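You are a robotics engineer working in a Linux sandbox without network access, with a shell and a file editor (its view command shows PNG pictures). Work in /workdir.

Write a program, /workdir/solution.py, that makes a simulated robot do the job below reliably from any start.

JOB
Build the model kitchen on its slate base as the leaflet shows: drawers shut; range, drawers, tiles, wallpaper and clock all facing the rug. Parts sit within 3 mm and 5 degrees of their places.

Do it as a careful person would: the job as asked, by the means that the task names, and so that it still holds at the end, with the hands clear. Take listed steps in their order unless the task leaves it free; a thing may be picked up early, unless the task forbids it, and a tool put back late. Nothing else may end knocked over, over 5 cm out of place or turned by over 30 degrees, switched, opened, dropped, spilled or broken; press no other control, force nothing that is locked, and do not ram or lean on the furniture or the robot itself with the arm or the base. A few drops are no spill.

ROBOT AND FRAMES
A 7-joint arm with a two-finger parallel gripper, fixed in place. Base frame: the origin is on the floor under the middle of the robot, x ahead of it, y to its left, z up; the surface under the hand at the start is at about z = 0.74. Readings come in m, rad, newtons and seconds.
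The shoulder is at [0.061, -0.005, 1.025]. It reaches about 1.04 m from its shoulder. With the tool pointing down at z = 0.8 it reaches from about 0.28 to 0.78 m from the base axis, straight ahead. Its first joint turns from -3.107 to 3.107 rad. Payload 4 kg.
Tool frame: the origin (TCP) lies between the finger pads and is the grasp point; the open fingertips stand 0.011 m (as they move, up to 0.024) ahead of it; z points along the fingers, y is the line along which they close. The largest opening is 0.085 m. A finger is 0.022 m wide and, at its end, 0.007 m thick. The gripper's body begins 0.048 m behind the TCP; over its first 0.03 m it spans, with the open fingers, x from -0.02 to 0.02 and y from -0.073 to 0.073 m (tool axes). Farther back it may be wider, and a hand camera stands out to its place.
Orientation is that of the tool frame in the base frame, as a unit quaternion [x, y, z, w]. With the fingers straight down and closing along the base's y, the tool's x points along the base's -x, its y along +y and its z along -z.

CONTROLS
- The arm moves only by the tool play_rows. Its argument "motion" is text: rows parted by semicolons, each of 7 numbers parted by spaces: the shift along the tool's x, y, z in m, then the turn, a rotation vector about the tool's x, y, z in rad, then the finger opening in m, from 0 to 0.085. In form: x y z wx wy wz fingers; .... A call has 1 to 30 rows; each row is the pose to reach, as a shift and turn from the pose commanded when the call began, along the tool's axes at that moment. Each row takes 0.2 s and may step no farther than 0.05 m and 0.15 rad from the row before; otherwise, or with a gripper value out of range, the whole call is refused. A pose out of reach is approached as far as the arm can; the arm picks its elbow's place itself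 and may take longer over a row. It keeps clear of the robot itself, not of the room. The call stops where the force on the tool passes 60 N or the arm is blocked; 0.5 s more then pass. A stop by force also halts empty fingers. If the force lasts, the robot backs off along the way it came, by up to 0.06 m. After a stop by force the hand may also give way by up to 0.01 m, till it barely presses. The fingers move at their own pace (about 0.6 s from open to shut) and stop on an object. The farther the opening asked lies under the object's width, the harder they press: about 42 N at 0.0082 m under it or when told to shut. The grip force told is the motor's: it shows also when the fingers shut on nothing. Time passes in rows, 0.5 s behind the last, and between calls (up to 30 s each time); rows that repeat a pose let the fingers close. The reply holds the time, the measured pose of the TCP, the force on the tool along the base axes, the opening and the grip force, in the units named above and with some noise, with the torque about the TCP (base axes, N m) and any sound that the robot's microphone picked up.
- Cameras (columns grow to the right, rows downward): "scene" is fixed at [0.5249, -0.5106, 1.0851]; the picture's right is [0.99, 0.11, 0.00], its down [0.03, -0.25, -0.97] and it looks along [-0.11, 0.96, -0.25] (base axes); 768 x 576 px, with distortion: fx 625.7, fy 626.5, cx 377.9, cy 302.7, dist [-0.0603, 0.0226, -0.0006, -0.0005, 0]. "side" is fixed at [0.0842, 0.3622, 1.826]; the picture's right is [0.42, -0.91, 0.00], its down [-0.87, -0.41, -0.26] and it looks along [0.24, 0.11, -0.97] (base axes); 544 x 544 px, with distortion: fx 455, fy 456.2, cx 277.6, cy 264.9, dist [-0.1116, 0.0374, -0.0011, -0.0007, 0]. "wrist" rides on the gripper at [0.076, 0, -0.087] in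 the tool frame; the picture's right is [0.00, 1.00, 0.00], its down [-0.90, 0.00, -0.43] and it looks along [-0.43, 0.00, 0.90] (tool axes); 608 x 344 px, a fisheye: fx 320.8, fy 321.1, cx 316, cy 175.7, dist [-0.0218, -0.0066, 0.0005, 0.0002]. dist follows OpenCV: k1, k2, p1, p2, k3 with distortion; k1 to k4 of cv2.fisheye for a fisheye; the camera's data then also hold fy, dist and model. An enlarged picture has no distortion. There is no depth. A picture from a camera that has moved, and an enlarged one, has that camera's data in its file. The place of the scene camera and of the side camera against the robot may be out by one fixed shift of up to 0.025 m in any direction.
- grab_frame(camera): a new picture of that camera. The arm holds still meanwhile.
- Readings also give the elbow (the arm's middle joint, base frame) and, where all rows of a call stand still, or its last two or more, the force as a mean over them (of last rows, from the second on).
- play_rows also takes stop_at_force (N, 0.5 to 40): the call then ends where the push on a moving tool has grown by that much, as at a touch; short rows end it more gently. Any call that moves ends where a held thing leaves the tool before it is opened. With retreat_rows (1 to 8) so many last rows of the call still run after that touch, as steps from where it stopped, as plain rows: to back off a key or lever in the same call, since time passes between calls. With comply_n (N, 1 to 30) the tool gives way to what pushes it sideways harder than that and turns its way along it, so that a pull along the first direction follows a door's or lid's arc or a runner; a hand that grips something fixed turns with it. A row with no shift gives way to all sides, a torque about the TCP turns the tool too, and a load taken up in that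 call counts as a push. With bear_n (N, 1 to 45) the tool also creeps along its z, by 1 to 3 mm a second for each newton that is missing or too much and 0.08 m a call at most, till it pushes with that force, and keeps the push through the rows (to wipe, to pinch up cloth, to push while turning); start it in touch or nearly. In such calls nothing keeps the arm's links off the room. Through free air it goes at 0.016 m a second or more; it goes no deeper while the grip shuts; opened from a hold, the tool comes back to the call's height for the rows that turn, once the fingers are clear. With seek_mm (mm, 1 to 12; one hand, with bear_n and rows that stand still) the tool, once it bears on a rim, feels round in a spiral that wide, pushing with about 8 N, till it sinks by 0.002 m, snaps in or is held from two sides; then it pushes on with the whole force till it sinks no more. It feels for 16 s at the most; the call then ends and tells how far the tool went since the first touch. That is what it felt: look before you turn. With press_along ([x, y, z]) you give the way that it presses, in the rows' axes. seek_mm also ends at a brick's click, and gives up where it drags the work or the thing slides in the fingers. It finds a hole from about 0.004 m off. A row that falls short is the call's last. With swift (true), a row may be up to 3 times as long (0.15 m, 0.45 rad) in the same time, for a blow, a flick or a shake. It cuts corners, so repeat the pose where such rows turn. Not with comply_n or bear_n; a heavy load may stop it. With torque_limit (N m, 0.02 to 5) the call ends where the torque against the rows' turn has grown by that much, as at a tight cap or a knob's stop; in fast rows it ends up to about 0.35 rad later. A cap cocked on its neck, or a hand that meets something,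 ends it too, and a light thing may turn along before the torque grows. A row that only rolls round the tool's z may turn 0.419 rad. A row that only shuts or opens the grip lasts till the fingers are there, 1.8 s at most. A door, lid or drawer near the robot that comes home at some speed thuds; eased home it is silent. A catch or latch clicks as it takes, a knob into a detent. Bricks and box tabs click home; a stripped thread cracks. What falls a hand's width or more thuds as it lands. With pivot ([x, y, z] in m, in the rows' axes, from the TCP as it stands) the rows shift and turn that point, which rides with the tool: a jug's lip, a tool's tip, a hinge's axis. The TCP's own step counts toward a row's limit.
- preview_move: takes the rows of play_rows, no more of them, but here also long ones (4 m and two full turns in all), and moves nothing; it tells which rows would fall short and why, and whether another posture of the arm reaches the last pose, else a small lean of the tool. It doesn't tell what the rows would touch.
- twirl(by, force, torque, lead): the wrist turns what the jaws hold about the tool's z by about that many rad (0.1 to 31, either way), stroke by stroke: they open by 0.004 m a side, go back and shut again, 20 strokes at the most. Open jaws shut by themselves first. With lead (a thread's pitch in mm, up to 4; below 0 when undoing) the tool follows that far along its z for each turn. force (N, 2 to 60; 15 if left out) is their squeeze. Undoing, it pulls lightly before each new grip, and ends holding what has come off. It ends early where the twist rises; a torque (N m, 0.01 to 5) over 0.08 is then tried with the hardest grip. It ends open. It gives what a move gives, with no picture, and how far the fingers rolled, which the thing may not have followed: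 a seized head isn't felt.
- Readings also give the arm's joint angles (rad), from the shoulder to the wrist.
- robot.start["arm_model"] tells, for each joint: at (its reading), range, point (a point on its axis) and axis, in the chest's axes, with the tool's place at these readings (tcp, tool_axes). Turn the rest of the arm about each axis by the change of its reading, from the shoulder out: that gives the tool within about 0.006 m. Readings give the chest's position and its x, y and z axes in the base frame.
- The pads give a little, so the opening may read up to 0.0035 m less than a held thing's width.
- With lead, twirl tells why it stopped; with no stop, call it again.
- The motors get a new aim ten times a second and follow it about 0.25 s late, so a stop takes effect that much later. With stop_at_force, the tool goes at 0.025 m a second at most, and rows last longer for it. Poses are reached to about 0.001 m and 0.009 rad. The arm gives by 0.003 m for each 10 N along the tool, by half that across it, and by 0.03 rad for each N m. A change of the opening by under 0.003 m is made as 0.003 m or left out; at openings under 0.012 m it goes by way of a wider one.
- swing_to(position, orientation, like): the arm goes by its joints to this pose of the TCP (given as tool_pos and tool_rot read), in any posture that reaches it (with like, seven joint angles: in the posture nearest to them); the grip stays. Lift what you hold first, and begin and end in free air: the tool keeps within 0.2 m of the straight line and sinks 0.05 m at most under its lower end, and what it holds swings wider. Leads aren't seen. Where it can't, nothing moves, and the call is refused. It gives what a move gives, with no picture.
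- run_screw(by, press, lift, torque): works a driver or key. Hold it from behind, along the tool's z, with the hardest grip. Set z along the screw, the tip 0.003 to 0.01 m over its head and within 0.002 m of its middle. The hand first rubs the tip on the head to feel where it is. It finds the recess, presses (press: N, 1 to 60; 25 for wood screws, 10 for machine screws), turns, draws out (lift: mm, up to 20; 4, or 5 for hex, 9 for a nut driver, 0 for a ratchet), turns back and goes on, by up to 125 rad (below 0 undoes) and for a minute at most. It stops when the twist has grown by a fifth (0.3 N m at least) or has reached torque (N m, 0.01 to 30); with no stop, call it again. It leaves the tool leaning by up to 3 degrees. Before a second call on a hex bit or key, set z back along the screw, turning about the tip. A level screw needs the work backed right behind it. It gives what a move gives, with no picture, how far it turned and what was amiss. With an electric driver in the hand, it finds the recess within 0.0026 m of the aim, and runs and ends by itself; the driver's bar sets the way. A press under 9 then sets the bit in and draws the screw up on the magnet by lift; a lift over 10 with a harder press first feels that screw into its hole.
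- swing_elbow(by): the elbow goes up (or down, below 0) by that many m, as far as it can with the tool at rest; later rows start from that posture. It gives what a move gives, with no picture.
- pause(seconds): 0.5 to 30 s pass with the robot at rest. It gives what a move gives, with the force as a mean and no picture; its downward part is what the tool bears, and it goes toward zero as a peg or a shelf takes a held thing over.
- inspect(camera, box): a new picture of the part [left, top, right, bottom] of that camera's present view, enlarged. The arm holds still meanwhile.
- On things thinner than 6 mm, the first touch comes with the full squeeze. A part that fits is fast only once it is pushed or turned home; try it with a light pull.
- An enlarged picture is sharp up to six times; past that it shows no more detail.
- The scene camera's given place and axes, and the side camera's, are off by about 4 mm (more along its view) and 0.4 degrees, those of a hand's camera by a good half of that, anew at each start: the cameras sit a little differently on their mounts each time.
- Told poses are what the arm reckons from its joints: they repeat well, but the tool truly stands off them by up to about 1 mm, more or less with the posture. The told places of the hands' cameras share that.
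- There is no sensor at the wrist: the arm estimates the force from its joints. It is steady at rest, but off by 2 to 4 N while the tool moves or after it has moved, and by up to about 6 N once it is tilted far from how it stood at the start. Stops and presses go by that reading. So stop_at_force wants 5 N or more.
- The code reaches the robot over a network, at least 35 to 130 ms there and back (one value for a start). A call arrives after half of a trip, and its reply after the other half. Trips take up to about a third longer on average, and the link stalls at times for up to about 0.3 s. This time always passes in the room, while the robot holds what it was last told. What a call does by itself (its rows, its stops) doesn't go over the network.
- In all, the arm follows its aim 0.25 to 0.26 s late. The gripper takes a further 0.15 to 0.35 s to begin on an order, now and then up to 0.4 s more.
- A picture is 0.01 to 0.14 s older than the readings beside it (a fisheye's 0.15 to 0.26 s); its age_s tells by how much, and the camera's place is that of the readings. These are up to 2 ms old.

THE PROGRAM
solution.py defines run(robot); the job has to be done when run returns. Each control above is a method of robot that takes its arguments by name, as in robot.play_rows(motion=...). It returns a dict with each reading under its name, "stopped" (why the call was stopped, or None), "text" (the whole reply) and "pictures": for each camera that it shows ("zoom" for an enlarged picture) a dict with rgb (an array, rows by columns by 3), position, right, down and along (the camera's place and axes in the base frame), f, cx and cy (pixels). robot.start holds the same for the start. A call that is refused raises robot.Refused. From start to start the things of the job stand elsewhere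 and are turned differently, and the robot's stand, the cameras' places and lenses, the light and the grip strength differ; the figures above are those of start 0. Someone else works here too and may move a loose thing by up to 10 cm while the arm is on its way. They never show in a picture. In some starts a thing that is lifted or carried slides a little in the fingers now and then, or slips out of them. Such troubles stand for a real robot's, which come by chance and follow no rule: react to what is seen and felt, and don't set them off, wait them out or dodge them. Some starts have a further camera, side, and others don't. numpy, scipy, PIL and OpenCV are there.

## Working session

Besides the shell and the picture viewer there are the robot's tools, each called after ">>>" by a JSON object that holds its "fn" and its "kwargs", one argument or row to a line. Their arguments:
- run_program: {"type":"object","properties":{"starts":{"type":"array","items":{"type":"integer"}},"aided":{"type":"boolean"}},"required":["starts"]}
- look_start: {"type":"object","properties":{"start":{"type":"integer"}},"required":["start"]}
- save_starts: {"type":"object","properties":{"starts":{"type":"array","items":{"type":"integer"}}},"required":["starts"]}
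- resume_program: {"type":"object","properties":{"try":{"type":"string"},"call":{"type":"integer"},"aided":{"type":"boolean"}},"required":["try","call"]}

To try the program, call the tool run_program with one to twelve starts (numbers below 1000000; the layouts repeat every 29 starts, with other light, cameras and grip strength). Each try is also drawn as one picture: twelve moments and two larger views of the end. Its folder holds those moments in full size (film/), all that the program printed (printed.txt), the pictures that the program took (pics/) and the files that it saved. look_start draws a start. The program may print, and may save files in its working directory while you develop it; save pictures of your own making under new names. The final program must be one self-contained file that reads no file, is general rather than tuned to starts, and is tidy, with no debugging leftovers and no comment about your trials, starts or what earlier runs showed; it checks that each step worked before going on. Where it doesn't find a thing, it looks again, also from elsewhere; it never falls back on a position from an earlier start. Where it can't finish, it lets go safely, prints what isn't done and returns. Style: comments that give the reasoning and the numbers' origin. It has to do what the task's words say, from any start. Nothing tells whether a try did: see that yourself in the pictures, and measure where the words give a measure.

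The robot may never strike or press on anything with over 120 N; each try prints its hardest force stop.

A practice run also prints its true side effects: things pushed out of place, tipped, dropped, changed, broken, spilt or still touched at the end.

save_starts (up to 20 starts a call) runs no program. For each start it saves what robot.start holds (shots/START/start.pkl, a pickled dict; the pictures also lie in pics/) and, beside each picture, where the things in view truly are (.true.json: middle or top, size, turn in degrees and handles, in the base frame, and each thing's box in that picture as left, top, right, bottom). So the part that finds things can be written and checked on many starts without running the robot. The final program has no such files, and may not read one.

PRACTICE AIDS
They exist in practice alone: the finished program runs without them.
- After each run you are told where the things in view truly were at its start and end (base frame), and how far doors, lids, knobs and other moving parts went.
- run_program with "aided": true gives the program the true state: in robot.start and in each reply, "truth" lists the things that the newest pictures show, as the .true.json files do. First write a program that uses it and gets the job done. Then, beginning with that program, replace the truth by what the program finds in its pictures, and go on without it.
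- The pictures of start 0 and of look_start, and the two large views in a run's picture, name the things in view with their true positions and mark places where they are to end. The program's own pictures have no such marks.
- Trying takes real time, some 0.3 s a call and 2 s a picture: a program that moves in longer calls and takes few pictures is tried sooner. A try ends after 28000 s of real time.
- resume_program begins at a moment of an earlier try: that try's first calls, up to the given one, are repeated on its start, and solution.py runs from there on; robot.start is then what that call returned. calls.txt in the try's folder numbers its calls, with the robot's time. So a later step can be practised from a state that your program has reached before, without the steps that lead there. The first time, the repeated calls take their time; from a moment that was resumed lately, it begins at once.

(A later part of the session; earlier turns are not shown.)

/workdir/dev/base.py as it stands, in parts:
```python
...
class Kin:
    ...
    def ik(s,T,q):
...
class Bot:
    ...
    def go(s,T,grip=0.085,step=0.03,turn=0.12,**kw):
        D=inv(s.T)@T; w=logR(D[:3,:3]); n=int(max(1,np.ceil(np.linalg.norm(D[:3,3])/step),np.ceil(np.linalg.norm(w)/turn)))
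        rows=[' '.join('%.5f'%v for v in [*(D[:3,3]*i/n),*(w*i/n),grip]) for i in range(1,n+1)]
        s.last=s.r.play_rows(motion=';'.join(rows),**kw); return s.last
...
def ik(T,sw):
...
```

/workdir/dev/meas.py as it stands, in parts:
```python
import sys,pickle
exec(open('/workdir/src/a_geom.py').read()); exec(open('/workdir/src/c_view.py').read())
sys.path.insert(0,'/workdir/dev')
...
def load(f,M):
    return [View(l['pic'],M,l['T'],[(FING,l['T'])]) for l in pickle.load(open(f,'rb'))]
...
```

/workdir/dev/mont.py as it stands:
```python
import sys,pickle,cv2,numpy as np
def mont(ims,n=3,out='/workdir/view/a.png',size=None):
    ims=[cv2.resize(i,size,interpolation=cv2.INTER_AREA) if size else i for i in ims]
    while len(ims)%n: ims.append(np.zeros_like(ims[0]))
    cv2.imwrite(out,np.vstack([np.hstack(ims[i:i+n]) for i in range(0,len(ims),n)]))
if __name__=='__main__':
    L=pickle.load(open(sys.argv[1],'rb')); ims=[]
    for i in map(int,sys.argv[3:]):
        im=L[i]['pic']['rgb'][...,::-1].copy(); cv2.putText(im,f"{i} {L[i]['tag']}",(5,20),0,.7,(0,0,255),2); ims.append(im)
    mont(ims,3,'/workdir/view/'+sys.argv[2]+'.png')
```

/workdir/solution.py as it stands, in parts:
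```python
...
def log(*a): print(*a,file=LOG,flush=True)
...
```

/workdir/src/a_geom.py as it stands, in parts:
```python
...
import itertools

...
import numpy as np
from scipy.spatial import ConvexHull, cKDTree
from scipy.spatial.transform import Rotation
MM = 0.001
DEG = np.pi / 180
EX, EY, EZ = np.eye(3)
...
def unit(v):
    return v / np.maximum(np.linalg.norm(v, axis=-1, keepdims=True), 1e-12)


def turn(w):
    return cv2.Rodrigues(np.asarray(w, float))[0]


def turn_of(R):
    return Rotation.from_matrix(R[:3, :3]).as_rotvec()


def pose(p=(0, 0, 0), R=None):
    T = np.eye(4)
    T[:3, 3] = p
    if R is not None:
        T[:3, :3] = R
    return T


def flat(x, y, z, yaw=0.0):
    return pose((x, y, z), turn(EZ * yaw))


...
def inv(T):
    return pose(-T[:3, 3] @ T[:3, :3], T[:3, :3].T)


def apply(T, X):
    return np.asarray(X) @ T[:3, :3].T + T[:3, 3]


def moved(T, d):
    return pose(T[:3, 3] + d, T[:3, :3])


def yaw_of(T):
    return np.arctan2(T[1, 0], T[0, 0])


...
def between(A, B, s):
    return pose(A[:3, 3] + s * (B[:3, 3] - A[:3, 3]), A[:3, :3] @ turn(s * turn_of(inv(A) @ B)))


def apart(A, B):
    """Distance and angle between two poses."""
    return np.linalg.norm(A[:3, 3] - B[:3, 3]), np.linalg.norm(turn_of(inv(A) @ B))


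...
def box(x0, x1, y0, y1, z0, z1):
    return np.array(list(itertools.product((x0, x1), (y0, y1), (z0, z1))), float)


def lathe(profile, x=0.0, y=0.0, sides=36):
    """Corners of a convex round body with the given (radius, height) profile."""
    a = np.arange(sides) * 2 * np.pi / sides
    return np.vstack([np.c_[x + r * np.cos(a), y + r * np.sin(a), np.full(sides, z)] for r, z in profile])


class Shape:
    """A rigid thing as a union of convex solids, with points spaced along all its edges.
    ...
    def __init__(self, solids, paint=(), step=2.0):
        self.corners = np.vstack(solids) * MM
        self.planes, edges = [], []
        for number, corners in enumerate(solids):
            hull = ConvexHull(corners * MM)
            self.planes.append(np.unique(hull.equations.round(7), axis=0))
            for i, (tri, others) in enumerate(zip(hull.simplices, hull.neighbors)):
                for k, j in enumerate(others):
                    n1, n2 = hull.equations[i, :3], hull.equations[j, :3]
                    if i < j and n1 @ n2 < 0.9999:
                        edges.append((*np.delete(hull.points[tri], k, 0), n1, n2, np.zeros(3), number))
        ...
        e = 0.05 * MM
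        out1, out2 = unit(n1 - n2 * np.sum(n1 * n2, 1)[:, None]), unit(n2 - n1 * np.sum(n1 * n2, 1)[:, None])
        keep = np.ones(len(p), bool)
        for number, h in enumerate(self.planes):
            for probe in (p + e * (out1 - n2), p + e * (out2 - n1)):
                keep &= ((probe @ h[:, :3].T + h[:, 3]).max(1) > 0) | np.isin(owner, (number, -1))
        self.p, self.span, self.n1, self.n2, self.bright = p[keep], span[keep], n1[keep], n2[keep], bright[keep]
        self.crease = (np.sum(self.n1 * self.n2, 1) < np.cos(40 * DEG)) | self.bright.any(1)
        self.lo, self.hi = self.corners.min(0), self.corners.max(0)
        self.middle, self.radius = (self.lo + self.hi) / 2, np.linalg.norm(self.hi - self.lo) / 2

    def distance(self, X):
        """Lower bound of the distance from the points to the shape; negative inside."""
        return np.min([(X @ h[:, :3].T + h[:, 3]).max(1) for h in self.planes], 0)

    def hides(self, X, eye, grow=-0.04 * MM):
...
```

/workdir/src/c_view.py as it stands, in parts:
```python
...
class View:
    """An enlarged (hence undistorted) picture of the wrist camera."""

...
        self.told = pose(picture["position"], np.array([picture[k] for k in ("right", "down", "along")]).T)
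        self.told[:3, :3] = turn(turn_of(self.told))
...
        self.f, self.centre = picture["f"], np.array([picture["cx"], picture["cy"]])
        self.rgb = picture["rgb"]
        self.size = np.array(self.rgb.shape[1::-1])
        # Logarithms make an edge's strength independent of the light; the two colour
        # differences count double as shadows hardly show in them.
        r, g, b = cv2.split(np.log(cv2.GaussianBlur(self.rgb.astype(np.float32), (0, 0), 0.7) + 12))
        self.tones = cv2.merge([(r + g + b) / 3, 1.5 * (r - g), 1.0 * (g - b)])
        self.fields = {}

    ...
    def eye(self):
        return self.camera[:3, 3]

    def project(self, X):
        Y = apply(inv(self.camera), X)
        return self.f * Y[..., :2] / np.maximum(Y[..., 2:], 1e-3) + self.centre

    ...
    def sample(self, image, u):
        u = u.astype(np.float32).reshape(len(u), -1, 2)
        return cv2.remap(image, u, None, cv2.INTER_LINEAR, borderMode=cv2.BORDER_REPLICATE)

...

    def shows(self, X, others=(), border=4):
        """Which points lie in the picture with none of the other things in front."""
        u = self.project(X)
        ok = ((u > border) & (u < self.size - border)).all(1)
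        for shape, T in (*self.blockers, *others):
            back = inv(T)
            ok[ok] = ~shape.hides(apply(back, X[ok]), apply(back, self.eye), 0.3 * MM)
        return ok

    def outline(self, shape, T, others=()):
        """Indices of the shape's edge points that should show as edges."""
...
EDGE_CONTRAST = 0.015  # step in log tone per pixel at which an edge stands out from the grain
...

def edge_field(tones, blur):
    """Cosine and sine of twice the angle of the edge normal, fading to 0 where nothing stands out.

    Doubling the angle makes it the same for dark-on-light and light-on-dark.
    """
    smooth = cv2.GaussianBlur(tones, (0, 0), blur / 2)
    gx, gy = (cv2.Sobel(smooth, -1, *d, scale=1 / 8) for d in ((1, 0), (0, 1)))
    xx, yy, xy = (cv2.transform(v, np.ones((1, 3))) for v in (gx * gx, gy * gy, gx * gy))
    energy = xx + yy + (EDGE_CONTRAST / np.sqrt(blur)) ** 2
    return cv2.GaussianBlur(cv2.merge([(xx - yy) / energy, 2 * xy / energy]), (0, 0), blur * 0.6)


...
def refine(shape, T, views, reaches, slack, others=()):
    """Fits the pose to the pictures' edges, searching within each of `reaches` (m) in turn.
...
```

View /workdir/view/a.png

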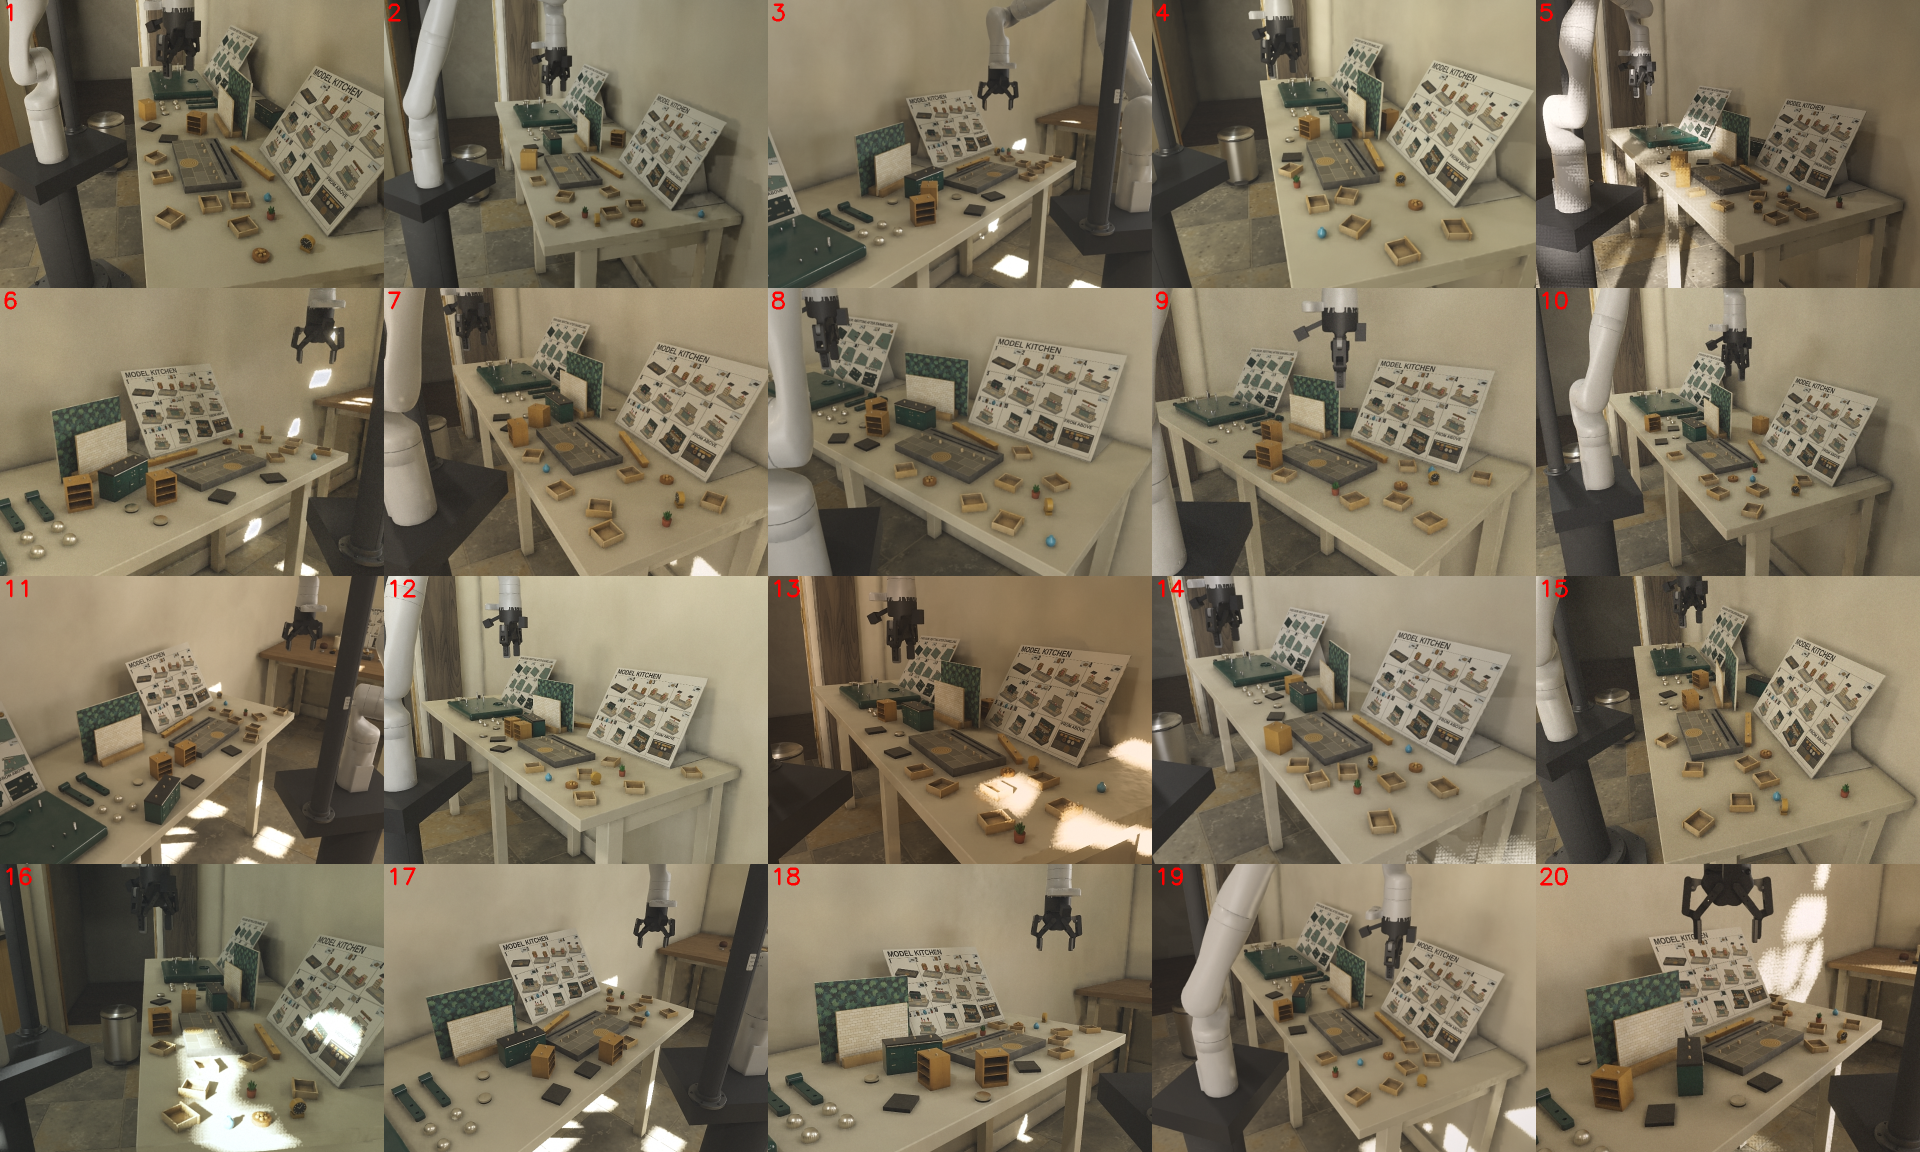

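```bash
cd /workdir && cat > src/b_arm.py <<'EOF'


# ---------------------------------------------------------------- the arm and its hand

TABLE = 0.740
# Link lengths as robot.start["arm_model"] gives them: upper arm, forearm, wrist to TCP.
SHOULDER = np.array([0.06, 0.0, 1.0247])
UPPER_ARM, FOREARM, HAND = 0.4208, 0.3143, 0.3095
REACH = 0.722  # of the wrist; leaves the elbow bent by 20 degrees, clear of the stretched posture
WIDE_OPEN = 0.085
DOWN = np.diag([1.0, -1.0, -1.0])  # fingers straight down, camera towards +x
CAMERA = pose((0.076, 0, -0.087), turn(EY * -0.4444) @ turn(EZ * np.pi / 2))  # in the tool frame


def joints(T):
    """Joint angles for a tool pose with the elbow at its highest; None where the arm cannot go."""
    w = T[:3, 3] - HAND * T[:3, 2] - SHOULDER
    d = np.linalg.norm(w)
    if d > REACH or np.hypot(w[0], w[1]) < 0.23 or d < 0.27:
        return None
    q1 = np.arctan2(w[1], w[0])
    q4 = np.arccos((d * d - UPPER_ARM ** 2 - FOREARM ** 2) / (2 * UPPER_ARM * FOREARM))
    q2 = np.arccos(w[2] / d) - np.arctan2(FOREARM * np.sin(q4), UPPER_ARM + FOREARM * np.cos(q4))
    W = (turn(EZ * q1) @ turn(EY * (q2 + q4))).T @ T[:3, :3]
    q5, q6, q7 = -np.arctan2(W[1, 2], W[0, 2]), np.arccos(np.clip(W[2, 2], -1, 1)), -np.arctan2(-W[2, 1], W[2, 0])
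    # Joint 6 ends at 2.04 and joint 7 at 3.05; near q6 = 0 the wrist would flip over.
    if not 0.25 < q6 < 1.97 or abs(q5) > 2.0 or abs(q7) > 3.0:
        return None
    return np.array([q1, q2, 0.0, q4, q5, q6, q7])


def fingertip(opening):
    """How far the fingertips stand ahead of the TCP: they swing on links 57 mm long."""
    return 0.0243 - 0.965 * (0.0569 - np.sqrt(0.05715 ** 2 - (opening / 2 - 0.005) ** 2))


def prism(x, outline):
    """A (y, z) outline drawn out from -x to x."""
    return np.array([(s * x, y, z) for s in (1, -1) for y, z in outline], float)


@functools.lru_cache(None)
def hand_shape(millimetres):
    """Fingers, linkage, body, camera and last arm link at that opening, as measured in pictures."""
    y, tip = millimetres / 2, fingertip(millimetres * MM) / MM
    crank_y, crank_z = np.interp(millimetres, (0, 30, 85), (62, 67, 70)), -np.interp(millimetres, (0, 30, 85), (63, 70, 90))
    finger = [prism(11, [(y, tip), (y + 7, tip), (y + 7, tip - 37.5), (y, tip - 37.5)]),
              prism(7.5, [(y + 7, tip - 6), (y + 13.5, tip - 7), (y + 17, tip - 38), (y + 7, tip - 38)]),
              prism(14, [(y + 5, tip - 38), (y + 14, tip - 33), (y + 31, tip - 41), (crank_y, crank_z),
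                         (crank_y, crank_z - 14), (35, -105), (10, -60)]),
              prism(19.5, [(y + 3, tip - 49), (y + 16, tip - 46), (28, -75), (6, -62)])]
    body = [box(-20, 20, -36, 36, -100, -48), lathe([(39, -150), (39, -92)], sides=10),
            lathe([(47, -370), (47, -150)], sides=10), box(-55, -30, -18, 18, -120, -80),
            box(32, 77, -43, 43, -162, -137)]
    camera = box(35, 98, -18, 18, -120, -80)
    seen = finger + [f * [1, -1, 1] for f in finger] + body[:1]
    return Shape(seen + body[1:] + [camera], step=5), Shape(seen, step=50)


def hand(opening):
    return hand_shape(round(opening / MM))[0]


class Arm:
    """The robot's calls in terms of tool poses in the base frame."""

    def __init__(self, robot):
        self.robot, self.lens = robot, robot.start["pictures"]["wrist"]
        self.mount = np.eye(4)  # where the wrist camera truly sits, against its told place
        self.note(robot.start)
        self.aim, self.grip = self.tool, WIDE_OPEN

    def note(self, reply):
        self.reply, self.opening = reply, reply["opening"]
        self.tool = pose(reply["tool_pos"], Rotation.from_quat(reply["tool_rot"]).as_matrix())
        self.force = np.array(reply.get("mean force", reply["wrist_force"]))

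    def pause(self, seconds=0.5):
        self.note(self.robot.pause(seconds=seconds))

    def follow(self, poses, stride=0.035, **options):
        """Goes through the poses in straight lines; tells whether it got to the end.

        Rows count from the commanded pose, so that is tracked here; only after a stop, or where
        the arm fell short, is it taken anew from the readings.
        """
        rows, last = [], self.aim
        for T in poses:
            far, angle = apart(last, T)
            count = int(max(1, np.ceil(far / stride), np.ceil(angle / 0.12)))
            rows += [between(last, T, (k + 1) / count) for k in range(count)]
            last = T
        # 16 rows keep a call's turn under 2 rad, where rotation vectors still step evenly.
        for first in range(0, len(rows), 16):
            steps = [inv(self.aim) @ T for T in rows[first:first + 16]]
            motion = ";".join(" ".join(f"{v:.6f}" for v in (*D[:3, 3], *turn_of(D), self.grip)) for D in steps)
            self.note(self.robot.play_rows(motion=motion, **options))
            self.aim = self.aim @ steps[-1]
            if self.reply["stopped"] or not self.arrived():
                self.pause()
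                if self.reply["stopped"] or not self.arrived():
                    self.aim = self.tool
                    return False
        return True

    def arrived(self):
        far, angle = apart(self.tool, self.aim)
        return far < 4 * MM and angle < 0.03

    def set_grip(self, opening):
        self.grip = float(np.clip(opening, 0, WIDE_OPEN))
        self.note(self.robot.play_rows(motion=f"0 0 0 0 0 0 {self.grip:.4f}"))

    def pixel(self, X):
        """Where points show in the fisheye picture."""
        Y = apply(inv(self.tool @ CAMERA), X)
        r = np.maximum(np.hypot(Y[..., 0], Y[..., 1]), 1e-9)
        angle = np.arctan2(r, Y[..., 2])
        return (self.lens["f"] * angle / r)[..., None] * Y[..., :2] + [self.lens["cx"], self.lens["cy"]]

    def picture(self, X=None, half=1.0):
        """An enlarged picture of what lies within `half` (m) of the point X, or of the middle."""
        size = np.array(self.lens["rgb"].shape[1::-1])
        middle, span = size / 2, size[1] / 2
        if X is not None:
            far = np.linalg.norm(X - apply(self.tool, CAMERA[:3, 3]))
            span = np.clip(self.lens["f"] * np.arctan(half / far), size[1] / 10, span)
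            middle = np.clip(self.pixel(X), span, size - span)
        reply = self.robot.inspect(camera="wrist", box=[int(round(v)) for v in (*(middle - span), *(middle + span))])
        self.note(reply)
        return View(reply["pictures"]["zoom"], self.mount, self.opening)


def polar(T):
    """A tool pose as bearing, radius, height, lean (two numbers) and roll, seen from the shoulder."""
    x, y, _ = T[:3, 3] - SHOULDER
    bearing = np.arctan2(y, x)
    R = turn(EZ * -bearing) @ T[:3, :3]
    lean = unit(np.cross(-EZ, R[:, 2])) * np.arccos(np.clip(-R[2, 2], -1, 1))
    return np.array([bearing, np.hypot(x, y), T[2, 3], lean[0], lean[1], yaw_of(turn(-lean) @ R)])


def from_polar(c):
    R = turn(EZ * c[0]) @ turn([c[3], c[4], 0]) @ turn(EZ * c[5]) @ DOWN
    return pose((SHOULDER[0] + c[1] * np.cos(c[0]), SHOULDER[1] + c[1] * np.sin(c[0]), c[2]), R)
EOF
python - <<'EOF'
import re
s=open('/workdir/src/a_geom.py').read()
s=s.replace("import itertools","import functools\nimport itertools")
open('/workdir/src/a_geom.py','w').write(s)
s=open('/workdir/src/c_view.py').read()
s=s.replace("def __init__(self, picture, mount, tool, blockers):","def __init__(self, picture, mount, opening):")
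s=s.replace("        self.mount, self.tool, self.blockers = mount, tool, blockers\n","        self.mount, self.opening, self.tool = mount, opening, self.told @ inv(CAMERA)\n        self.blockers = [(hand_shape(round(opening / MM))[1], self.tool)]\n")
open('/workdir/src/c_view.py','w').write(s)
EOF
cat > dev/lib.py <<'EOF'
import sys,pickle,glob,time,json
for _f in sorted(glob.glob('/workdir/src/[a-z]_*.py')): exec(compile(open(_f).read(),_f,'exec'))
sys.path.insert(0,'/workdir/dev')
from mont import mont
np.set_printoptions(precision=2,suppress=True,linewidth=180)
EOF
cat > dev/t1.py <<'EOF'
exec(open('/workdir/dev/lib.py').read())
import base as Bs
print(CAMERA-Bs.CAM)
np.set_printoptions(precision=4)
for l in pickle.load(open('runs/007_start0/log.pkl','rb'))[:17:2]:
    T=l['T']; v=View(l['pic'],np.eye(4),.085); print(joints(T),Bs.ik(T,0)[-1],np.abs(from_polar(polar(T))-T).max(),apart(v.tool,T), (inv(T)@v.tool)[:3,3]*1e3,turn_of(inv(T)@v.tool)*1e3)
for s in (0,5,9):
    d=pickle.load(open(f'shots/{s}/start.pkl','rb')); T=pose(d['tool_pos'],Rotation.from_quat(d['tool_rot']).as_matrix()); v=View(d['pictures']['wrist'],np.eye(4),.085); print(s,(inv(T)@v.tool)[:3,3]*1e3,turn_of(inv(T)@v.tool)*1e3,{k:d['pictures']['wrist'][k] for k in ('f','cx','cy')},d['pictures']['wrist']['rgb'].shape)
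t=time.time(); h=hand(.05); print(time.time()-t,len(h.p))
EOF
python dev/t1.py
```

```text
[[ 0. -0. -0.  0.]
 [ 0.  0.  0.  0.]
 [ 0. -0.  0.  0.]
 [ 0.  0.  0.  0.]]
[ 0.9185  0.6714  0.      1.2691 -0.0019  1.2002  0.0085] 0.008549952628024353 1.672577007449938e-14 (np.float64(0.0010367893072552514), np.float64(0.0006553383980459712)) [ 0.1599 -0.9922  0.2547] [ 0.3266 -0.1945  0.5338]
[0.9203 0.8755 0.     0.9799 0.0019 1.4589 0.0048] 0.0047866252523045254 9.159339953157541e-16 (np.float64(0.000858274843239039), np.float64(0.0016539441411766885)) [-0.0361 -0.8179  0.2575] [-0.8421 -1.0434  0.9683]
[ 1.2505  0.5947  0.      1.5392  0.4597  1.0035 -0.6017] -0.6016820566465766 4.440892098500626e-16 (np.float64(0.0008866075122127035), np.float64(0.0014277541729145274)) [-0.2573 -0.8395  0.123 ] [ 1.1763 -0.3172  0.7445]
[ 0.9153  0.6665  0.      1.2756  0.002   1.1989 -1.6183] -1.6183453960674088 1.5456993324169943e-13 (np.float64(0.0012542271209427965), np.float64(0.0012260608954617275)) [-1.2184 -0.1633  0.2487] [-0.0556 -1.2084  0.1999]
[ 0.9176  0.664   0.      1.2831  0.0012  1.1988 -2.6673] -2.667295828845625 4.515485207967629e-14 (np.float64(0.0010546230769873648), np.float64(0.002756474872355875)) [-0.8684  0.5764  0.1608] [-1.4722 -2.1887 -0.8002]
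[ 0.9219  0.4352  0.      1.274   0.0042  1.2622 -0.0009] -0.0009220050544765838 2.220446049250313e-16 (np.float64(0.0012135621811630217), np.float64(0.0016540844427157752)) [-0.1357 -1.0573  0.58  ] [0.8405 1.3571 0.4335]
[ 0.9234  0.6632  0.      1.2857 -0.002   1.1871  1.5679] 1.5678546169200196 2.2571354507672226e-14 (np.float64(0.0006515326191985185), np.float64(0.0014415489789885126)) [0.4562 0.2612 0.3849] [ 1.0697 -0.8215  0.5088]
[ 0.9212  0.6664  0.      1.2783 -0.0013  1.2012  2.5706] 2.5705799393417057 2.833323853312919e-14 (np.float64(0.0006866326746798726), np.float64(0.002106183754461541)) [-0.2841  0.6029  0.1654] [-0.1796 -2.0802  0.2764]
[0.92   0.702  0.     1.4475 0.0011 0.9903 0.0023] 0.00227806787091452 4.291554091262473e-14 (np.float64(0.0005802929150665238), np.float64(0.0016530667230892086)) [-0.3037 -0.4765  0.1321] [ 0.9234 -1.3567  0.1981]
0 [-0.1013  0.5911  0.4989] [ 0.1666 -0.0149 -0.0737] {'f': 320.8, 'cx': 316.0, 'cy': 175.7} (344, 608, 3)
5 [ 0.2246 -0.1749  0.8099] [-0.4985 -0.5329 -3.178 ] {'f': 320.8, 'cx': 316.0, 'cy': 175.7} (344, 608, 3)
9 [0.3831 0.3104 0.3852] [-0.2919 -0.1955  1.5131] {'f': 320.8, 'cx': 316.0, 'cy': 175.7} (344, 608, 3)
0.024246692657470703 1415
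```

```bash
cd /workdir && python - <<'EOF'
s=open('src/a_geom.py').read()
s=s.replace("""        self.corners = np.vstack(solids) * MM
""","""        self.solids = [corners * MM for corners in solids]
        self.corners = np.vstack(self.solids)
""")
s=s.replace("""        self.lo, self.hi = self.corners.min(0), self.corners.max(0)
""","""        self.all_planes, self.first_plane = np.vstack(self.planes), np.cumsum([0] + [len(h) for h in self.planes[:-1]])
        self.lo, self.hi = self.corners.min(0), self.corners.max(0)
""")
s=s.replace("""        return np.min([(X @ h[:, :3].T + h[:, 3]).max(1) for h in self.planes], 0)
""","""        heights = X @ self.all_planes[:, :3].T + self.all_planes[:, 3]
        return np.maximum.reduceat(heights, self.first_plane, axis=1).min(1)
""")
s+='''

def gap(a, A, b, B, limit):
    """The gap between shape a at pose A and shape b at pose B, or `limit` if it is wider."""
    D = inv(B) @ A
    corners = apply(D, a.corners)
    if (corners.min(0) > b.hi + limit).any() or (corners.max(0) < b.lo - limit).any():
        return limit
    for shape, X in ((b, apply(D, a.p)), (a, apply(inv(D), b.p))):
        X = X[((X > shape.lo - abs(limit)) & (X < shape.hi + abs(limit))).all(1)]
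        if len(X):
            limit = min(limit, shape.distance(X).min())
    return limit
'''
open('src/a_geom.py','w').write(s)

s=open('src/b_arm.py').read()
s=s.replace("""        self.note(robot.start)
""","""        self.offset = np.zeros(3)  # of the camera's told place against the tool's; up to 1 mm
        self.note(robot.start)
""")
s=s.replace("""pose(reply["tool_pos"], Rot""","""pose(reply["tool_pos"] + self.offset, Rot""")
s=s.replace("""    def follow(self, poses, stride=0.035, **options):""","""    def follow(self, poses, stride=0.035, settle=False, **options):""")
s=s.replace("""            last = T
""","""            last = T
        rows += [last] * 2 * settle  # the last half millimetre takes 0.4 s more
""")
s=s.replace("""        return View(reply["pictures"]["zoom"], self.mount, self.opening)
""","""        view = View(reply["pictures"]["zoom"], self.mount, self.opening)
        # Poses are counted as the camera's places are, so that what is seen can be aimed at.
        shift = view.tool[:3, 3] - self.tool[:3, 3]
        self.offset, self.aim, self.tool = self.offset + shift, moved(self.aim, shift), view.tool
        return view
""")
s+='''

def gazing(X, far, lean=0.0, side=0.0, roll=0.0):
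    """The tool pose that has the point X `far` from the camera, in the part the fingers leave free.

    `lean` tips the fingers away from the robot, `side` to its left, `roll` turns the hand.
    """
    R = from_polar([polar(pose(X))[0], 0, 0, side, -lean, roll])[:3, :3]
    return pose(X - R @ apply(CAMERA, far * unit(np.array([0, -0.16, 1]))), R)
'''
open('src/b_arm.py','w').write(s)

s=open('src/c_view.py').read()
s=s.replace('''    def shows(self''','''    def uncovered(self, others=()):
        """A picture that is 1 wherever neither the hand nor one of the other things shows."""
        mask = np.zeros(self.size[::-1], np.float32)
        mask[3:-3, 3:-3] = 1
        for shape, T in (*self.blockers, *others):
            for solid in shape.solids:
                u = np.clip(self.project(apply(T, solid)), -1e5, 1e5).astype(np.int32)
                cv2.fillConvexPoly(mask, cv2.convexHull(u), 0)
        return cv2.erode(mask, np.ones((7, 7)))

    def shows(self''')
s+='''

class Overhead:
    """A level plane as the views show it, laid out in square cells like a map."""

    def __init__(self, views, z, corner, cells, cell, others=()):
        self.z, self.corner, self.cell = z, corner, cell
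        j, i = np.meshgrid(np.arange(cells[0]), np.arange(cells[1]))
        self.X = apply(corner, np.stack([j * cell, i * cell, np.full(i.shape, z - corner[2, 3])], -1))
        edges, self.tones, self.count = np.zeros((*i.shape, 2)), np.zeros((*i.shape, 3)), np.zeros(i.shape)
        for view in views:
            u = view.project(self.X)
            mask = view.sample(view.uncovered(others), u) > 0.99
            if mask.any():
                shrink = cell * view.f / (view.eye[2] - z)
                tones = view.sample(cv2.GaussianBlur(view.tones, (0, 0), 0.3 * shrink), u)
                edges += edge_field(tones, 1.0, 1.6) * mask[..., None]
                self.tones += tones * mask[..., None]
                self.count += mask
        self.tones /= np.maximum(self.count, 1)[..., None]
        self.spectrum = fft.fft2(((edges @ [1, 1j]) / np.maximum(self.count, 1)).astype(np.complex64))

    def match(self, points, spans, yaws):
        """For every cell the best score of an outline centred there, and the yaw that gives it."""
        points, spans = points[:, :2] @ [1, 1j] / self.cell, spans[:, :2] @ [1, 1j]
        weights = -spans ** 2 / np.abs(spans) / np.abs(spans).sum()  # the normal's angle, doubled
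        best, best_yaw = np.full(self.count.shape, -1.0), np.zeros(self.count.shape)
        for yaw in yaws:
            spun = np.exp(1j * (yaw - yaw_of(self.corner)))
            template, at = np.zeros(self.count.shape, np.complex64), np.round(points * spun)
            np.add.at(template, (at.imag.astype(int) % len(best), at.real.astype(int) % best.shape[1]), weights * spun ** 2)
            score = fft.ifft2(self.spectrum * fft.fft2(template).conj()).real
            best_yaw[score > best] = yaw
            best = np.maximum(best, score)
        return best, best_yaw

    def peaks(self, score, spacing, count):
        """The cells of the highest local maxima."""
        size = 2 * int(spacing / self.cell) + 1
        i, j = np.nonzero(score == cv2.dilate(score, np.ones((size, size))))
        return [(i[k], j[k]) for k in np.argsort(-score[i, j])[:count]]
'''
s=s.replace("def edge_field(tones, blur):","def edge_field(tones, blur, floor=1.0):").replace("(EDGE_CONTRAST / np.sqrt(blur))","(floor * EDGE_CONTRAST / np.sqrt(blur))")
open('src/c_view.py','w').write(s)
s=open('src/a_geom.py').read().replace("from scipy.spatial import ConvexHull, cKDTree","from scipy import fft\nfrom scipy.optimize import least_squares\nfrom scipy.spatial import ConvexHull")
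open('src/a_geom.py','w').write(s)
EOF
cat > src/d_parts.py <<'EOF'


# ---------------------------------------------------------------- the kit, as measured in pictures
# Each part has its origin under its middle, x along its width and its front towards -y.

def band(x0, x1, y0, y1, bright=True):
    """The long edges of a stripe painted on the plane z = 0."""
    corners = [(x0, y0, 0), (x1, y0, 0), (x1, y1, 0), (x0, y1, 0)][::1 if bright else -1]
    return [(a, b, EZ) for a, b in zip(corners, corners[1:] + corners[:1]) if np.abs(np.subtract(a, b)).max() > 3]


def ring(x, y, r, bright):
    a = np.linspace(0, 2 * np.pi, 33)[::1 if bright else -1]
    corners = np.c_[x + r * np.cos(a), y + r * np.sin(a), 0 * a]
    return [(p, q, EZ) for p, q in zip(corners, corners[1:])]


def peg(x, y, z, height, radius):
    return lathe([(radius, z), (radius, z + height - 2.5), (0.72 * radius, z + height)], x, y, 12)


BASE_HEIGHT = 21.5 * MM
PEG_ROW, TILE_SLOT, WALL_SLOT = 13.2, 43.55, 63.5


def base_shape():
    """The base, with its origin on top: two slots, the joints of the slates and the rug's rings."""
    paint = band(-125.6, 125.6, WALL_SLOT - 3.8, WALL_SLOT + 3.8, False) + band(-95.7, 95.7, TILE_SLOT - 3.25, TILE_SLOT + 3.25, False)
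    for y, x0, x1 in ((24.6, -130, 130), (-8.4, -130, 130), (-41.4, -130, -15), (-41.4, 48, 130)):
        paint += band(x0, x1, y - 0.74, y + 0.74)
    for first, y0, y1 in ((-83.2, 27, 34), (-110, -6, 22), (-83.2, -39, -10), (-110, -72, -44)):
        for x in np.arange(first, 130, 50.93):
            if y0 > -10 or not -15 < x < 48:
                paint += band(x - 0.74, x + 0.74, y0, y1)
    for k in range(7):
        paint += ring(16, -44.7, 26.5 - 3 * k, k % 2 == 0)
    pegs = [peg(s * x, PEG_ROW, 0, 7, r) for x, r in ((40.4, 4.2), (81, 3.2), (113, 3.2)) for s in (1, -1)]
    return Shape([box(-134.8, 134.8, -74.4, 74.4, -BASE_HEIGHT / MM, 0)] + pegs, paint, 4)
EOF
cat > solution.py <<'EOF'
exec(open('/workdir/dev/lib.py').read())
LOG=open('log.txt','w')
def log(*a): print(*a,file=LOG,flush=True)
def run(robot):
    arm=Arm(robot); OUT=[]
    def go(T):
        a,b=polar(arm.aim),polar(T); q7=arm.reply['joint angles'][6]
        if abs(a[5])>2.4 and a[5]*q7>0: a[5]-=np.sign(a[5])*2*np.pi
        n=int(np.ceil(np.abs((b-a)*[20,30,30,9,9,9]).max()))
        if joints(T) is None: log('no ik',b); return False
        ok=arm.follow([from_polar(a+(b-a)*s) for s in np.arange(1,n+1)/n],settle=True)
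        if not ok: log('short',b,arm.reply['text'][:200])
        return ok
    def pic(tag,*a):
        v=arm.picture(*a); OUT.append(dict(tag=tag,pic=arm.reply['pictures']['zoom'],opening=arm.opening)); log(tag,arm.offset*1e3,arm.reply['joint angles'],round(arm.tool[2,3],3)); return v
    at=lambda az,r,z=TABLE: np.array([.06+r*np.cos(az),r*np.sin(az),z])
    sc=robot.start['pictures']['scene']; c=sc['position']+sc['along']*(TABLE-sc['position'][2])/sc['along'][2]; az0=polar(pose(c))[0]
    log(polar(arm.tool),robot.start['joint angles'])
    V=[]; S=base_shape()
    for d in (-.45,0,.45):
        go(gazing(at(az0+d,.5),.42,.3)); V.append(pic('find'))
    t=time.time()
    O=Overhead(V,TABLE+BASE_HEIGHT,flat(.06,0,0,az0)@flat(.15,-.6,0),(280,480),.0025)
    i=np.abs(S.p[:,2])<1e-4; sc,yw=O.match(S.p[i],S.span[i],np.arange(0,360,2.5)*DEG)
    pk=O.peaks(sc,.05,3); log([round(sc[k],2) for k in pk],time.time()-t)
    best=None
    for dy in (0,np.pi):
        T=flat(*O.X[pk[0]],yw[pk[0]]+dy); v=max(V,key=lambda v:len(v.outline(S,T)))
        T,sh=refine(S,T,[v],np.array([6,5,4,3,2,1.5,1.5])*MM,np.array([.01,.01,.01,.02,.02,.05])); log(sh,T[:3,3]*1e3,turn_of(T)/DEG)
        if best is None or sh>best[0]: best=sh,T
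    B=best[1]; X=B[:3,3]
    for far,lean,side,roll in ((.33,.27,0,0),(.34,0,0,1.3),(.34,0,0,2.6),(.34,0,0,-1.3),(.34,0,0,-2.6),(.38,0,.4,0),(.38,0,-.4,0),(.4,.7,0,0),(.38,-.15,0,0)):
        go(gazing(X,far,lean,side,roll)); pic('cal',X,.16)
    az=polar(B)[0]
    for r,far,lean,ds in ((.33,.37,.15,(-.9,-.3,.3,.9)),(.55,.37,.3,(1.0,.6,.2,-.2,-.6,-1.0)),(.78,.43,.6,(-.85,-.57,-.28,0,.28,.57,.85))):
        for d in ds:
            go(gazing(at(az+d,r),far,lean)); pic('survey')
    pickle.dump(dict(pics=OUT,B=B),open('log.pkl','wb'))
EOF
```

```text
(no output)
```

>>> {"fn": "run_program", "kwargs": {
  "starts": [0,16]
}}

```text
start 0: the program crashed; ended at 5 s after 3 calls; force stops 0; side effects: none; picture: runs/012_start0/film.png
truly, at the start (base frame, m): model range middle [0.253, 0.615, 0.778], turned -35.0 degrees; model hotplate lid middle [0.015, 0.649, 0.746], turned 38.0 degrees; model hotplate lid middle [0.074, 0.616, 0.746], turned 36.0 degrees; model scone board middle [0.518, 0.253, 0.749], turned -68.0 degrees; model unit carcass middle [0.241, 0.397, 0.776], turned -46.0 degrees; model worktop middle [0.138, 0.57, 0.744], turned -47.0 degrees; model drawer middle [0.59, 0.284, 0.749], turned 74.0 degrees; model drawer middle [0.618, 0.111, 0.749], turned 102.0 degrees; model drawer middle [0.42, 0.243, 0.749], turned 126.0 degrees; model unit carcass middle [0.111, 0.703, 0.776], turned -15.0 degrees; model worktop middle [0.187, 0.502, 0.744], turned -49.0 degrees; model drawer middle [0.349, 0.29, 0.749], turned 132.0 degrees; model drawer middle [0.674, 0.328, 0.749], turned 104.0 degrees; model drawer middle [0.602, 0.428, 0.749], turned 71.0 degrees; model tile panel middle [0.332, 0.76, 0.81], turned -26.0 degrees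; model wallpaper wall middle [0.351, 0.8, 0.843], turned -26.0 degrees
truly, at the end (base frame, m): model range middle [0.253, 0.615, 0.778], turned -35.0 degrees; model hotplate lid middle [0.015, 0.649, 0.746], turned 38.0 degrees; model hotplate lid middle [0.074, 0.616, 0.746], turned 36.0 degrees; model scone board middle [0.518, 0.253, 0.749], turned -68.0 degrees; model unit carcass middle [0.241, 0.397, 0.776], turned -46.0 degrees; model worktop middle [0.138, 0.57, 0.744], turned -47.0 degrees; model drawer middle [0.59, 0.284, 0.749], turned 74.0 degrees; model drawer middle [0.618, 0.111, 0.749], turned 102.0 degrees; model drawer middle [0.42, 0.243, 0.749], turned 126.0 degrees; model unit carcass middle [0.111, 0.703, 0.776], turned -15.0 degrees; model worktop middle [0.187, 0.502, 0.744], turned -49.0 degrees; model drawer middle [0.349, 0.29, 0.749], turned 132.0 degrees; model drawer middle [0.674, 0.328, 0.749], turned 104.0 degrees; model drawer middle [0.602, 0.428, 0.749], turned 71.0 degrees; model tile panel middle [0.332, 0.76, 0.81], turned -26.0 degrees; model wallpaper wall middle [0.351, 0.8, 0.843], turned -26.0 degrees
Traceback (most recent call last):
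  File "solution.py", line 21, in run
    go(gazing(at(az0+d,.5),.42,.3)); V.append(pic('find'))
                                              ~~~^^^^^^^^
  File "solution.py", line 15, in pic
    v=arm.picture(*a); OUT.append(dict(tag=tag,pic=arm.reply['pictures']['zoom'],opening=arm.opening)); log(tag,arm.offset*1e3,arm.reply['joint angles'],round(arm.tool[2,3],3)); return v
  File "/workdir/src/b_arm.py", line 132, in picture
    self.note(reply)
    ~~~~~~~~~^^^^^^^
  File "/workdir/src/b_arm.py", line 75, in note
    self.reply, self.opening = reply, reply["opening"]
                                      ~~~~~^^^^^^^^^^^
KeyError: 'opening'

start 16: the program crashed; ended at 10 s after 4 calls; force stops 0; side effects: none; picture: runs/012_start16/film.png
truly, at the start (base frame, m): model range middle [0.234, 0.692, 0.778], turned -44.0 degrees; model hotplate lid middle [-0.014, 0.677, 0.746], turned -121.0 degrees; model hotplate lid middle [0.113, 0.742, 0.746], turned -94.0 degrees; model scone board middle [0.663, 0.209, 0.749], turned -62.0 degrees; model unit carcass middle [0.187, 0.601, 0.776], turned -53.0 degrees; model worktop middle [0.044, 0.614, 0.744], turned 88.0 degrees; model drawer middle [0.471, 0.304, 0.749], turned 145.0 degrees; model drawer middle [0.33, 0.312, 0.749], turned -177.0 degrees; model drawer middle [0.544, 0.389, 0.749], turned 83.0 degrees; model unit carcass middle [0.24, 0.402, 0.776], turned 56.0 degrees; model worktop middle [0.181, 0.463, 0.744], turned -143.0 degrees; model drawer middle [0.55, 0.122, 0.749], turned 167.0 degrees; model drawer middle [0.512, 0.213, 0.749], turned 23.0 degrees; model drawer middle [0.687, 0.347, 0.749], turned -64.0 degrees; model tile panel middle [0.241, 0.786, 0.81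], turned -41.0 degrees; model wallpaper wall middle [0.271, 0.819, 0.843], turned -41.0 degrees
truly, at the end (base frame, m): model range middle [0.234, 0.692, 0.778], turned -44.0 degrees; model hotplate lid middle [-0.014, 0.677, 0.746], turned -121.0 degrees; model hotplate lid middle [0.113, 0.742, 0.746], turned -94.0 degrees; model scone board middle [0.663, 0.209, 0.749], turned -62.0 degrees; model unit carcass middle [0.187, 0.601, 0.776], turned -53.0 degrees; model worktop middle [0.044, 0.614, 0.744], turned 88.0 degrees; model drawer middle [0.471, 0.304, 0.749], turned 145.0 degrees; model drawer middle [0.33, 0.312, 0.749], turned -177.0 degrees; model drawer middle [0.544, 0.389, 0.749], turned 83.0 degrees; model unit carcass middle [0.24, 0.402, 0.776], turned 56.0 degrees; model worktop middle [0.181, 0.463, 0.744], turned -143.0 degrees; model drawer middle [0.55, 0.122, 0.749], turned 167.0 degrees; model drawer middle [0.512, 0.213, 0.749], turned 23.0 degrees; model drawer middle [0.687, 0.347, 0.749], turned -64.0 degrees; model tile panel middle [0.241, 0.786, 0.81], turned -41.0 degrees; model wallpaper wall middle [0.271, 0.819, 0.843], turned -41.0 degrees
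Traceback (most recent call last):
  File "solution.py", line 21, in run
    go(gazing(at(az0+d,.5),.42,.3)); V.append(pic('find'))
                                              ~~~^^^^^^^^
  File "solution.py", line 15, in pic
    v=arm.picture(*a); OUT.append(dict(tag=tag,pic=arm.reply['pictures']['zoom'],opening=arm.opening)); log(tag,arm.offset*1e3,arm.reply['joint angles'],round(arm.tool[2,3],3)); return v
  File "/workdir/src/b_arm.py", line 132, in picture
    self.note(reply)
    ~~~~~~~~~^^^^^^^
  File "/workdir/src/b_arm.py", line 75, in note
    self.reply, self.opening = reply, reply["opening"]
                                      ~~~~~^^^^^^^^^^^
KeyError: 'opening'
```

```bash
cd /workdir && cat runs/012_start0/log.txt; head -9 runs/012_start16/log.txt; cat runs/012_start*/printed.txt | tail
```

```text
[ 0.54  0.49  1.02  0.   -0.    2.6 ] [0.262, 0.496, -0.452, 1.332, 0.215, 1.363, 2.431]
short [ 0.75  0.45  1.05 -0.   -0.3   0.  ] time_s: 4.8
tool_pos: [0.4423, 0.2758, 1.0345]
tool_rot: [0.707, -0.705, 0.01, -0.064]
wrist_force: [-0.9, -1.0, 0.0]
mean force: [-0.82, -1.01, -0.05]
ft_torque: [0.22, -0.24, -0.08]
opening: 0.0851

[ 1.08  0.43  1.04  0.   -0.    2.07] [1.049, 0.3, -0.033, 1.525, 0.009, 1.318, 2.059]
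                                              ~~~^^^^^^^^
  File "solution.py", line 15, in pic
    v=arm.picture(*a); OUT.append(dict(tag=tag,pic=arm.reply['pictures']['zoom'],opening=arm.opening)); log(tag,arm.offset*1e3,arm.reply['joint angles'],round(arm.tool[2,3],3)); return v
  File "/workdir/src/b_arm.py", line 132, in picture
    self.note(reply)
    ~~~~~~~~~^^^^^^^
  File "/workdir/src/b_arm.py", line 75, in note
    self.reply, self.opening = reply, reply["opening"]
                                      ~~~~~^^^^^^^^^^^
KeyError: 'opening'
```

```bash
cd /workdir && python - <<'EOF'
s=open('src/b_arm.py').read()
s=s.replace("""        self.note(reply)
        view = View""","""        view = View""")
open('src/b_arm.py','w').write(s)
s=open('src/c_view.py').read()
s=s.replace("""        self.rgb = picture["rgb"]
""","""        self.rgb = picture["rgb"]
        self.picture = picture  # DEV
""")
open('src/c_view.py','w').write(s)
s=open('solution.py').read().replace("a[5]*q7>0","a[5]*q7<0").replace("pic=arm.reply['pictures']['zoom']","pic=v.picture")
open('solution.py','w').write(s)
EOF
```

```text
(no output)
```

>>> {"fn": "run_program", "kwargs": {
  "starts": [0]
}}

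```text
start 0: the program ran to its end; ended at 95 s after 62 calls; force stops 0; side effects: none; picture: runs/013_start0/film.png
truly, at the start (base frame, m): model range middle [0.253, 0.615, 0.778], turned -35.0 degrees; model hotplate lid middle [0.015, 0.649, 0.746], turned 38.0 degrees; model hotplate lid middle [0.074, 0.616, 0.746], turned 36.0 degrees; model scone board middle [0.518, 0.253, 0.749], turned -68.0 degrees; model unit carcass middle [0.241, 0.397, 0.776], turned -46.0 degrees; model worktop middle [0.138, 0.57, 0.744], turned -47.0 degrees; model drawer middle [0.59, 0.284, 0.749], turned 74.0 degrees; model drawer middle [0.618, 0.111, 0.749], turned 102.0 degrees; model drawer middle [0.42, 0.243, 0.749], turned 126.0 degrees; model unit carcass middle [0.111, 0.703, 0.776], turned -15.0 degrees; model worktop middle [0.187, 0.502, 0.744], turned -49.0 degrees; model drawer middle [0.349, 0.29, 0.749], turned 132.0 degrees; model drawer middle [0.674, 0.328, 0.749], turned 104.0 degrees; model drawer middle [0.602, 0.428, 0.749], turned 71.0 degrees; model tile panel middle [0.332, 0.76, 0.81], turned -26.0 degrees; model wallpaper wall middle [0.351, 0.8, 0.843], turned -26.0 degrees
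truly, at the end (base frame, m): model range middle [0.253, 0.615, 0.778], turned -35.0 degrees; model hotplate lid middle [0.015, 0.649, 0.746], turned 38.0 degrees; model hotplate lid middle [0.074, 0.616, 0.746], turned 36.0 degrees; model scone board middle [0.518, 0.253, 0.749], turned -68.0 degrees; model unit carcass middle [0.241, 0.397, 0.776], turned -46.0 degrees; model worktop middle [0.138, 0.57, 0.744], turned -47.0 degrees; model drawer middle [0.59, 0.284, 0.749], turned 74.0 degrees; model drawer middle [0.618, 0.111, 0.749], turned 102.0 degrees; model drawer middle [0.42, 0.243, 0.749], turned 126.0 degrees; model unit carcass middle [0.111, 0.703, 0.776], turned -15.0 degrees; model worktop middle [0.187, 0.502, 0.744], turned -49.0 degrees; model drawer middle [0.349, 0.29, 0.749], turned 132.0 degrees; model drawer middle [0.674, 0.328, 0.749], turned 104.0 degrees; model drawer middle [0.602, 0.428, 0.749], turned 71.0 degrees; model tile panel middle [0.332, 0.76, 0.81], turned -26.0 degrees; model wallpaper wall middle [0.351, 0.8, 0.843], turned -26.0 degrees
```

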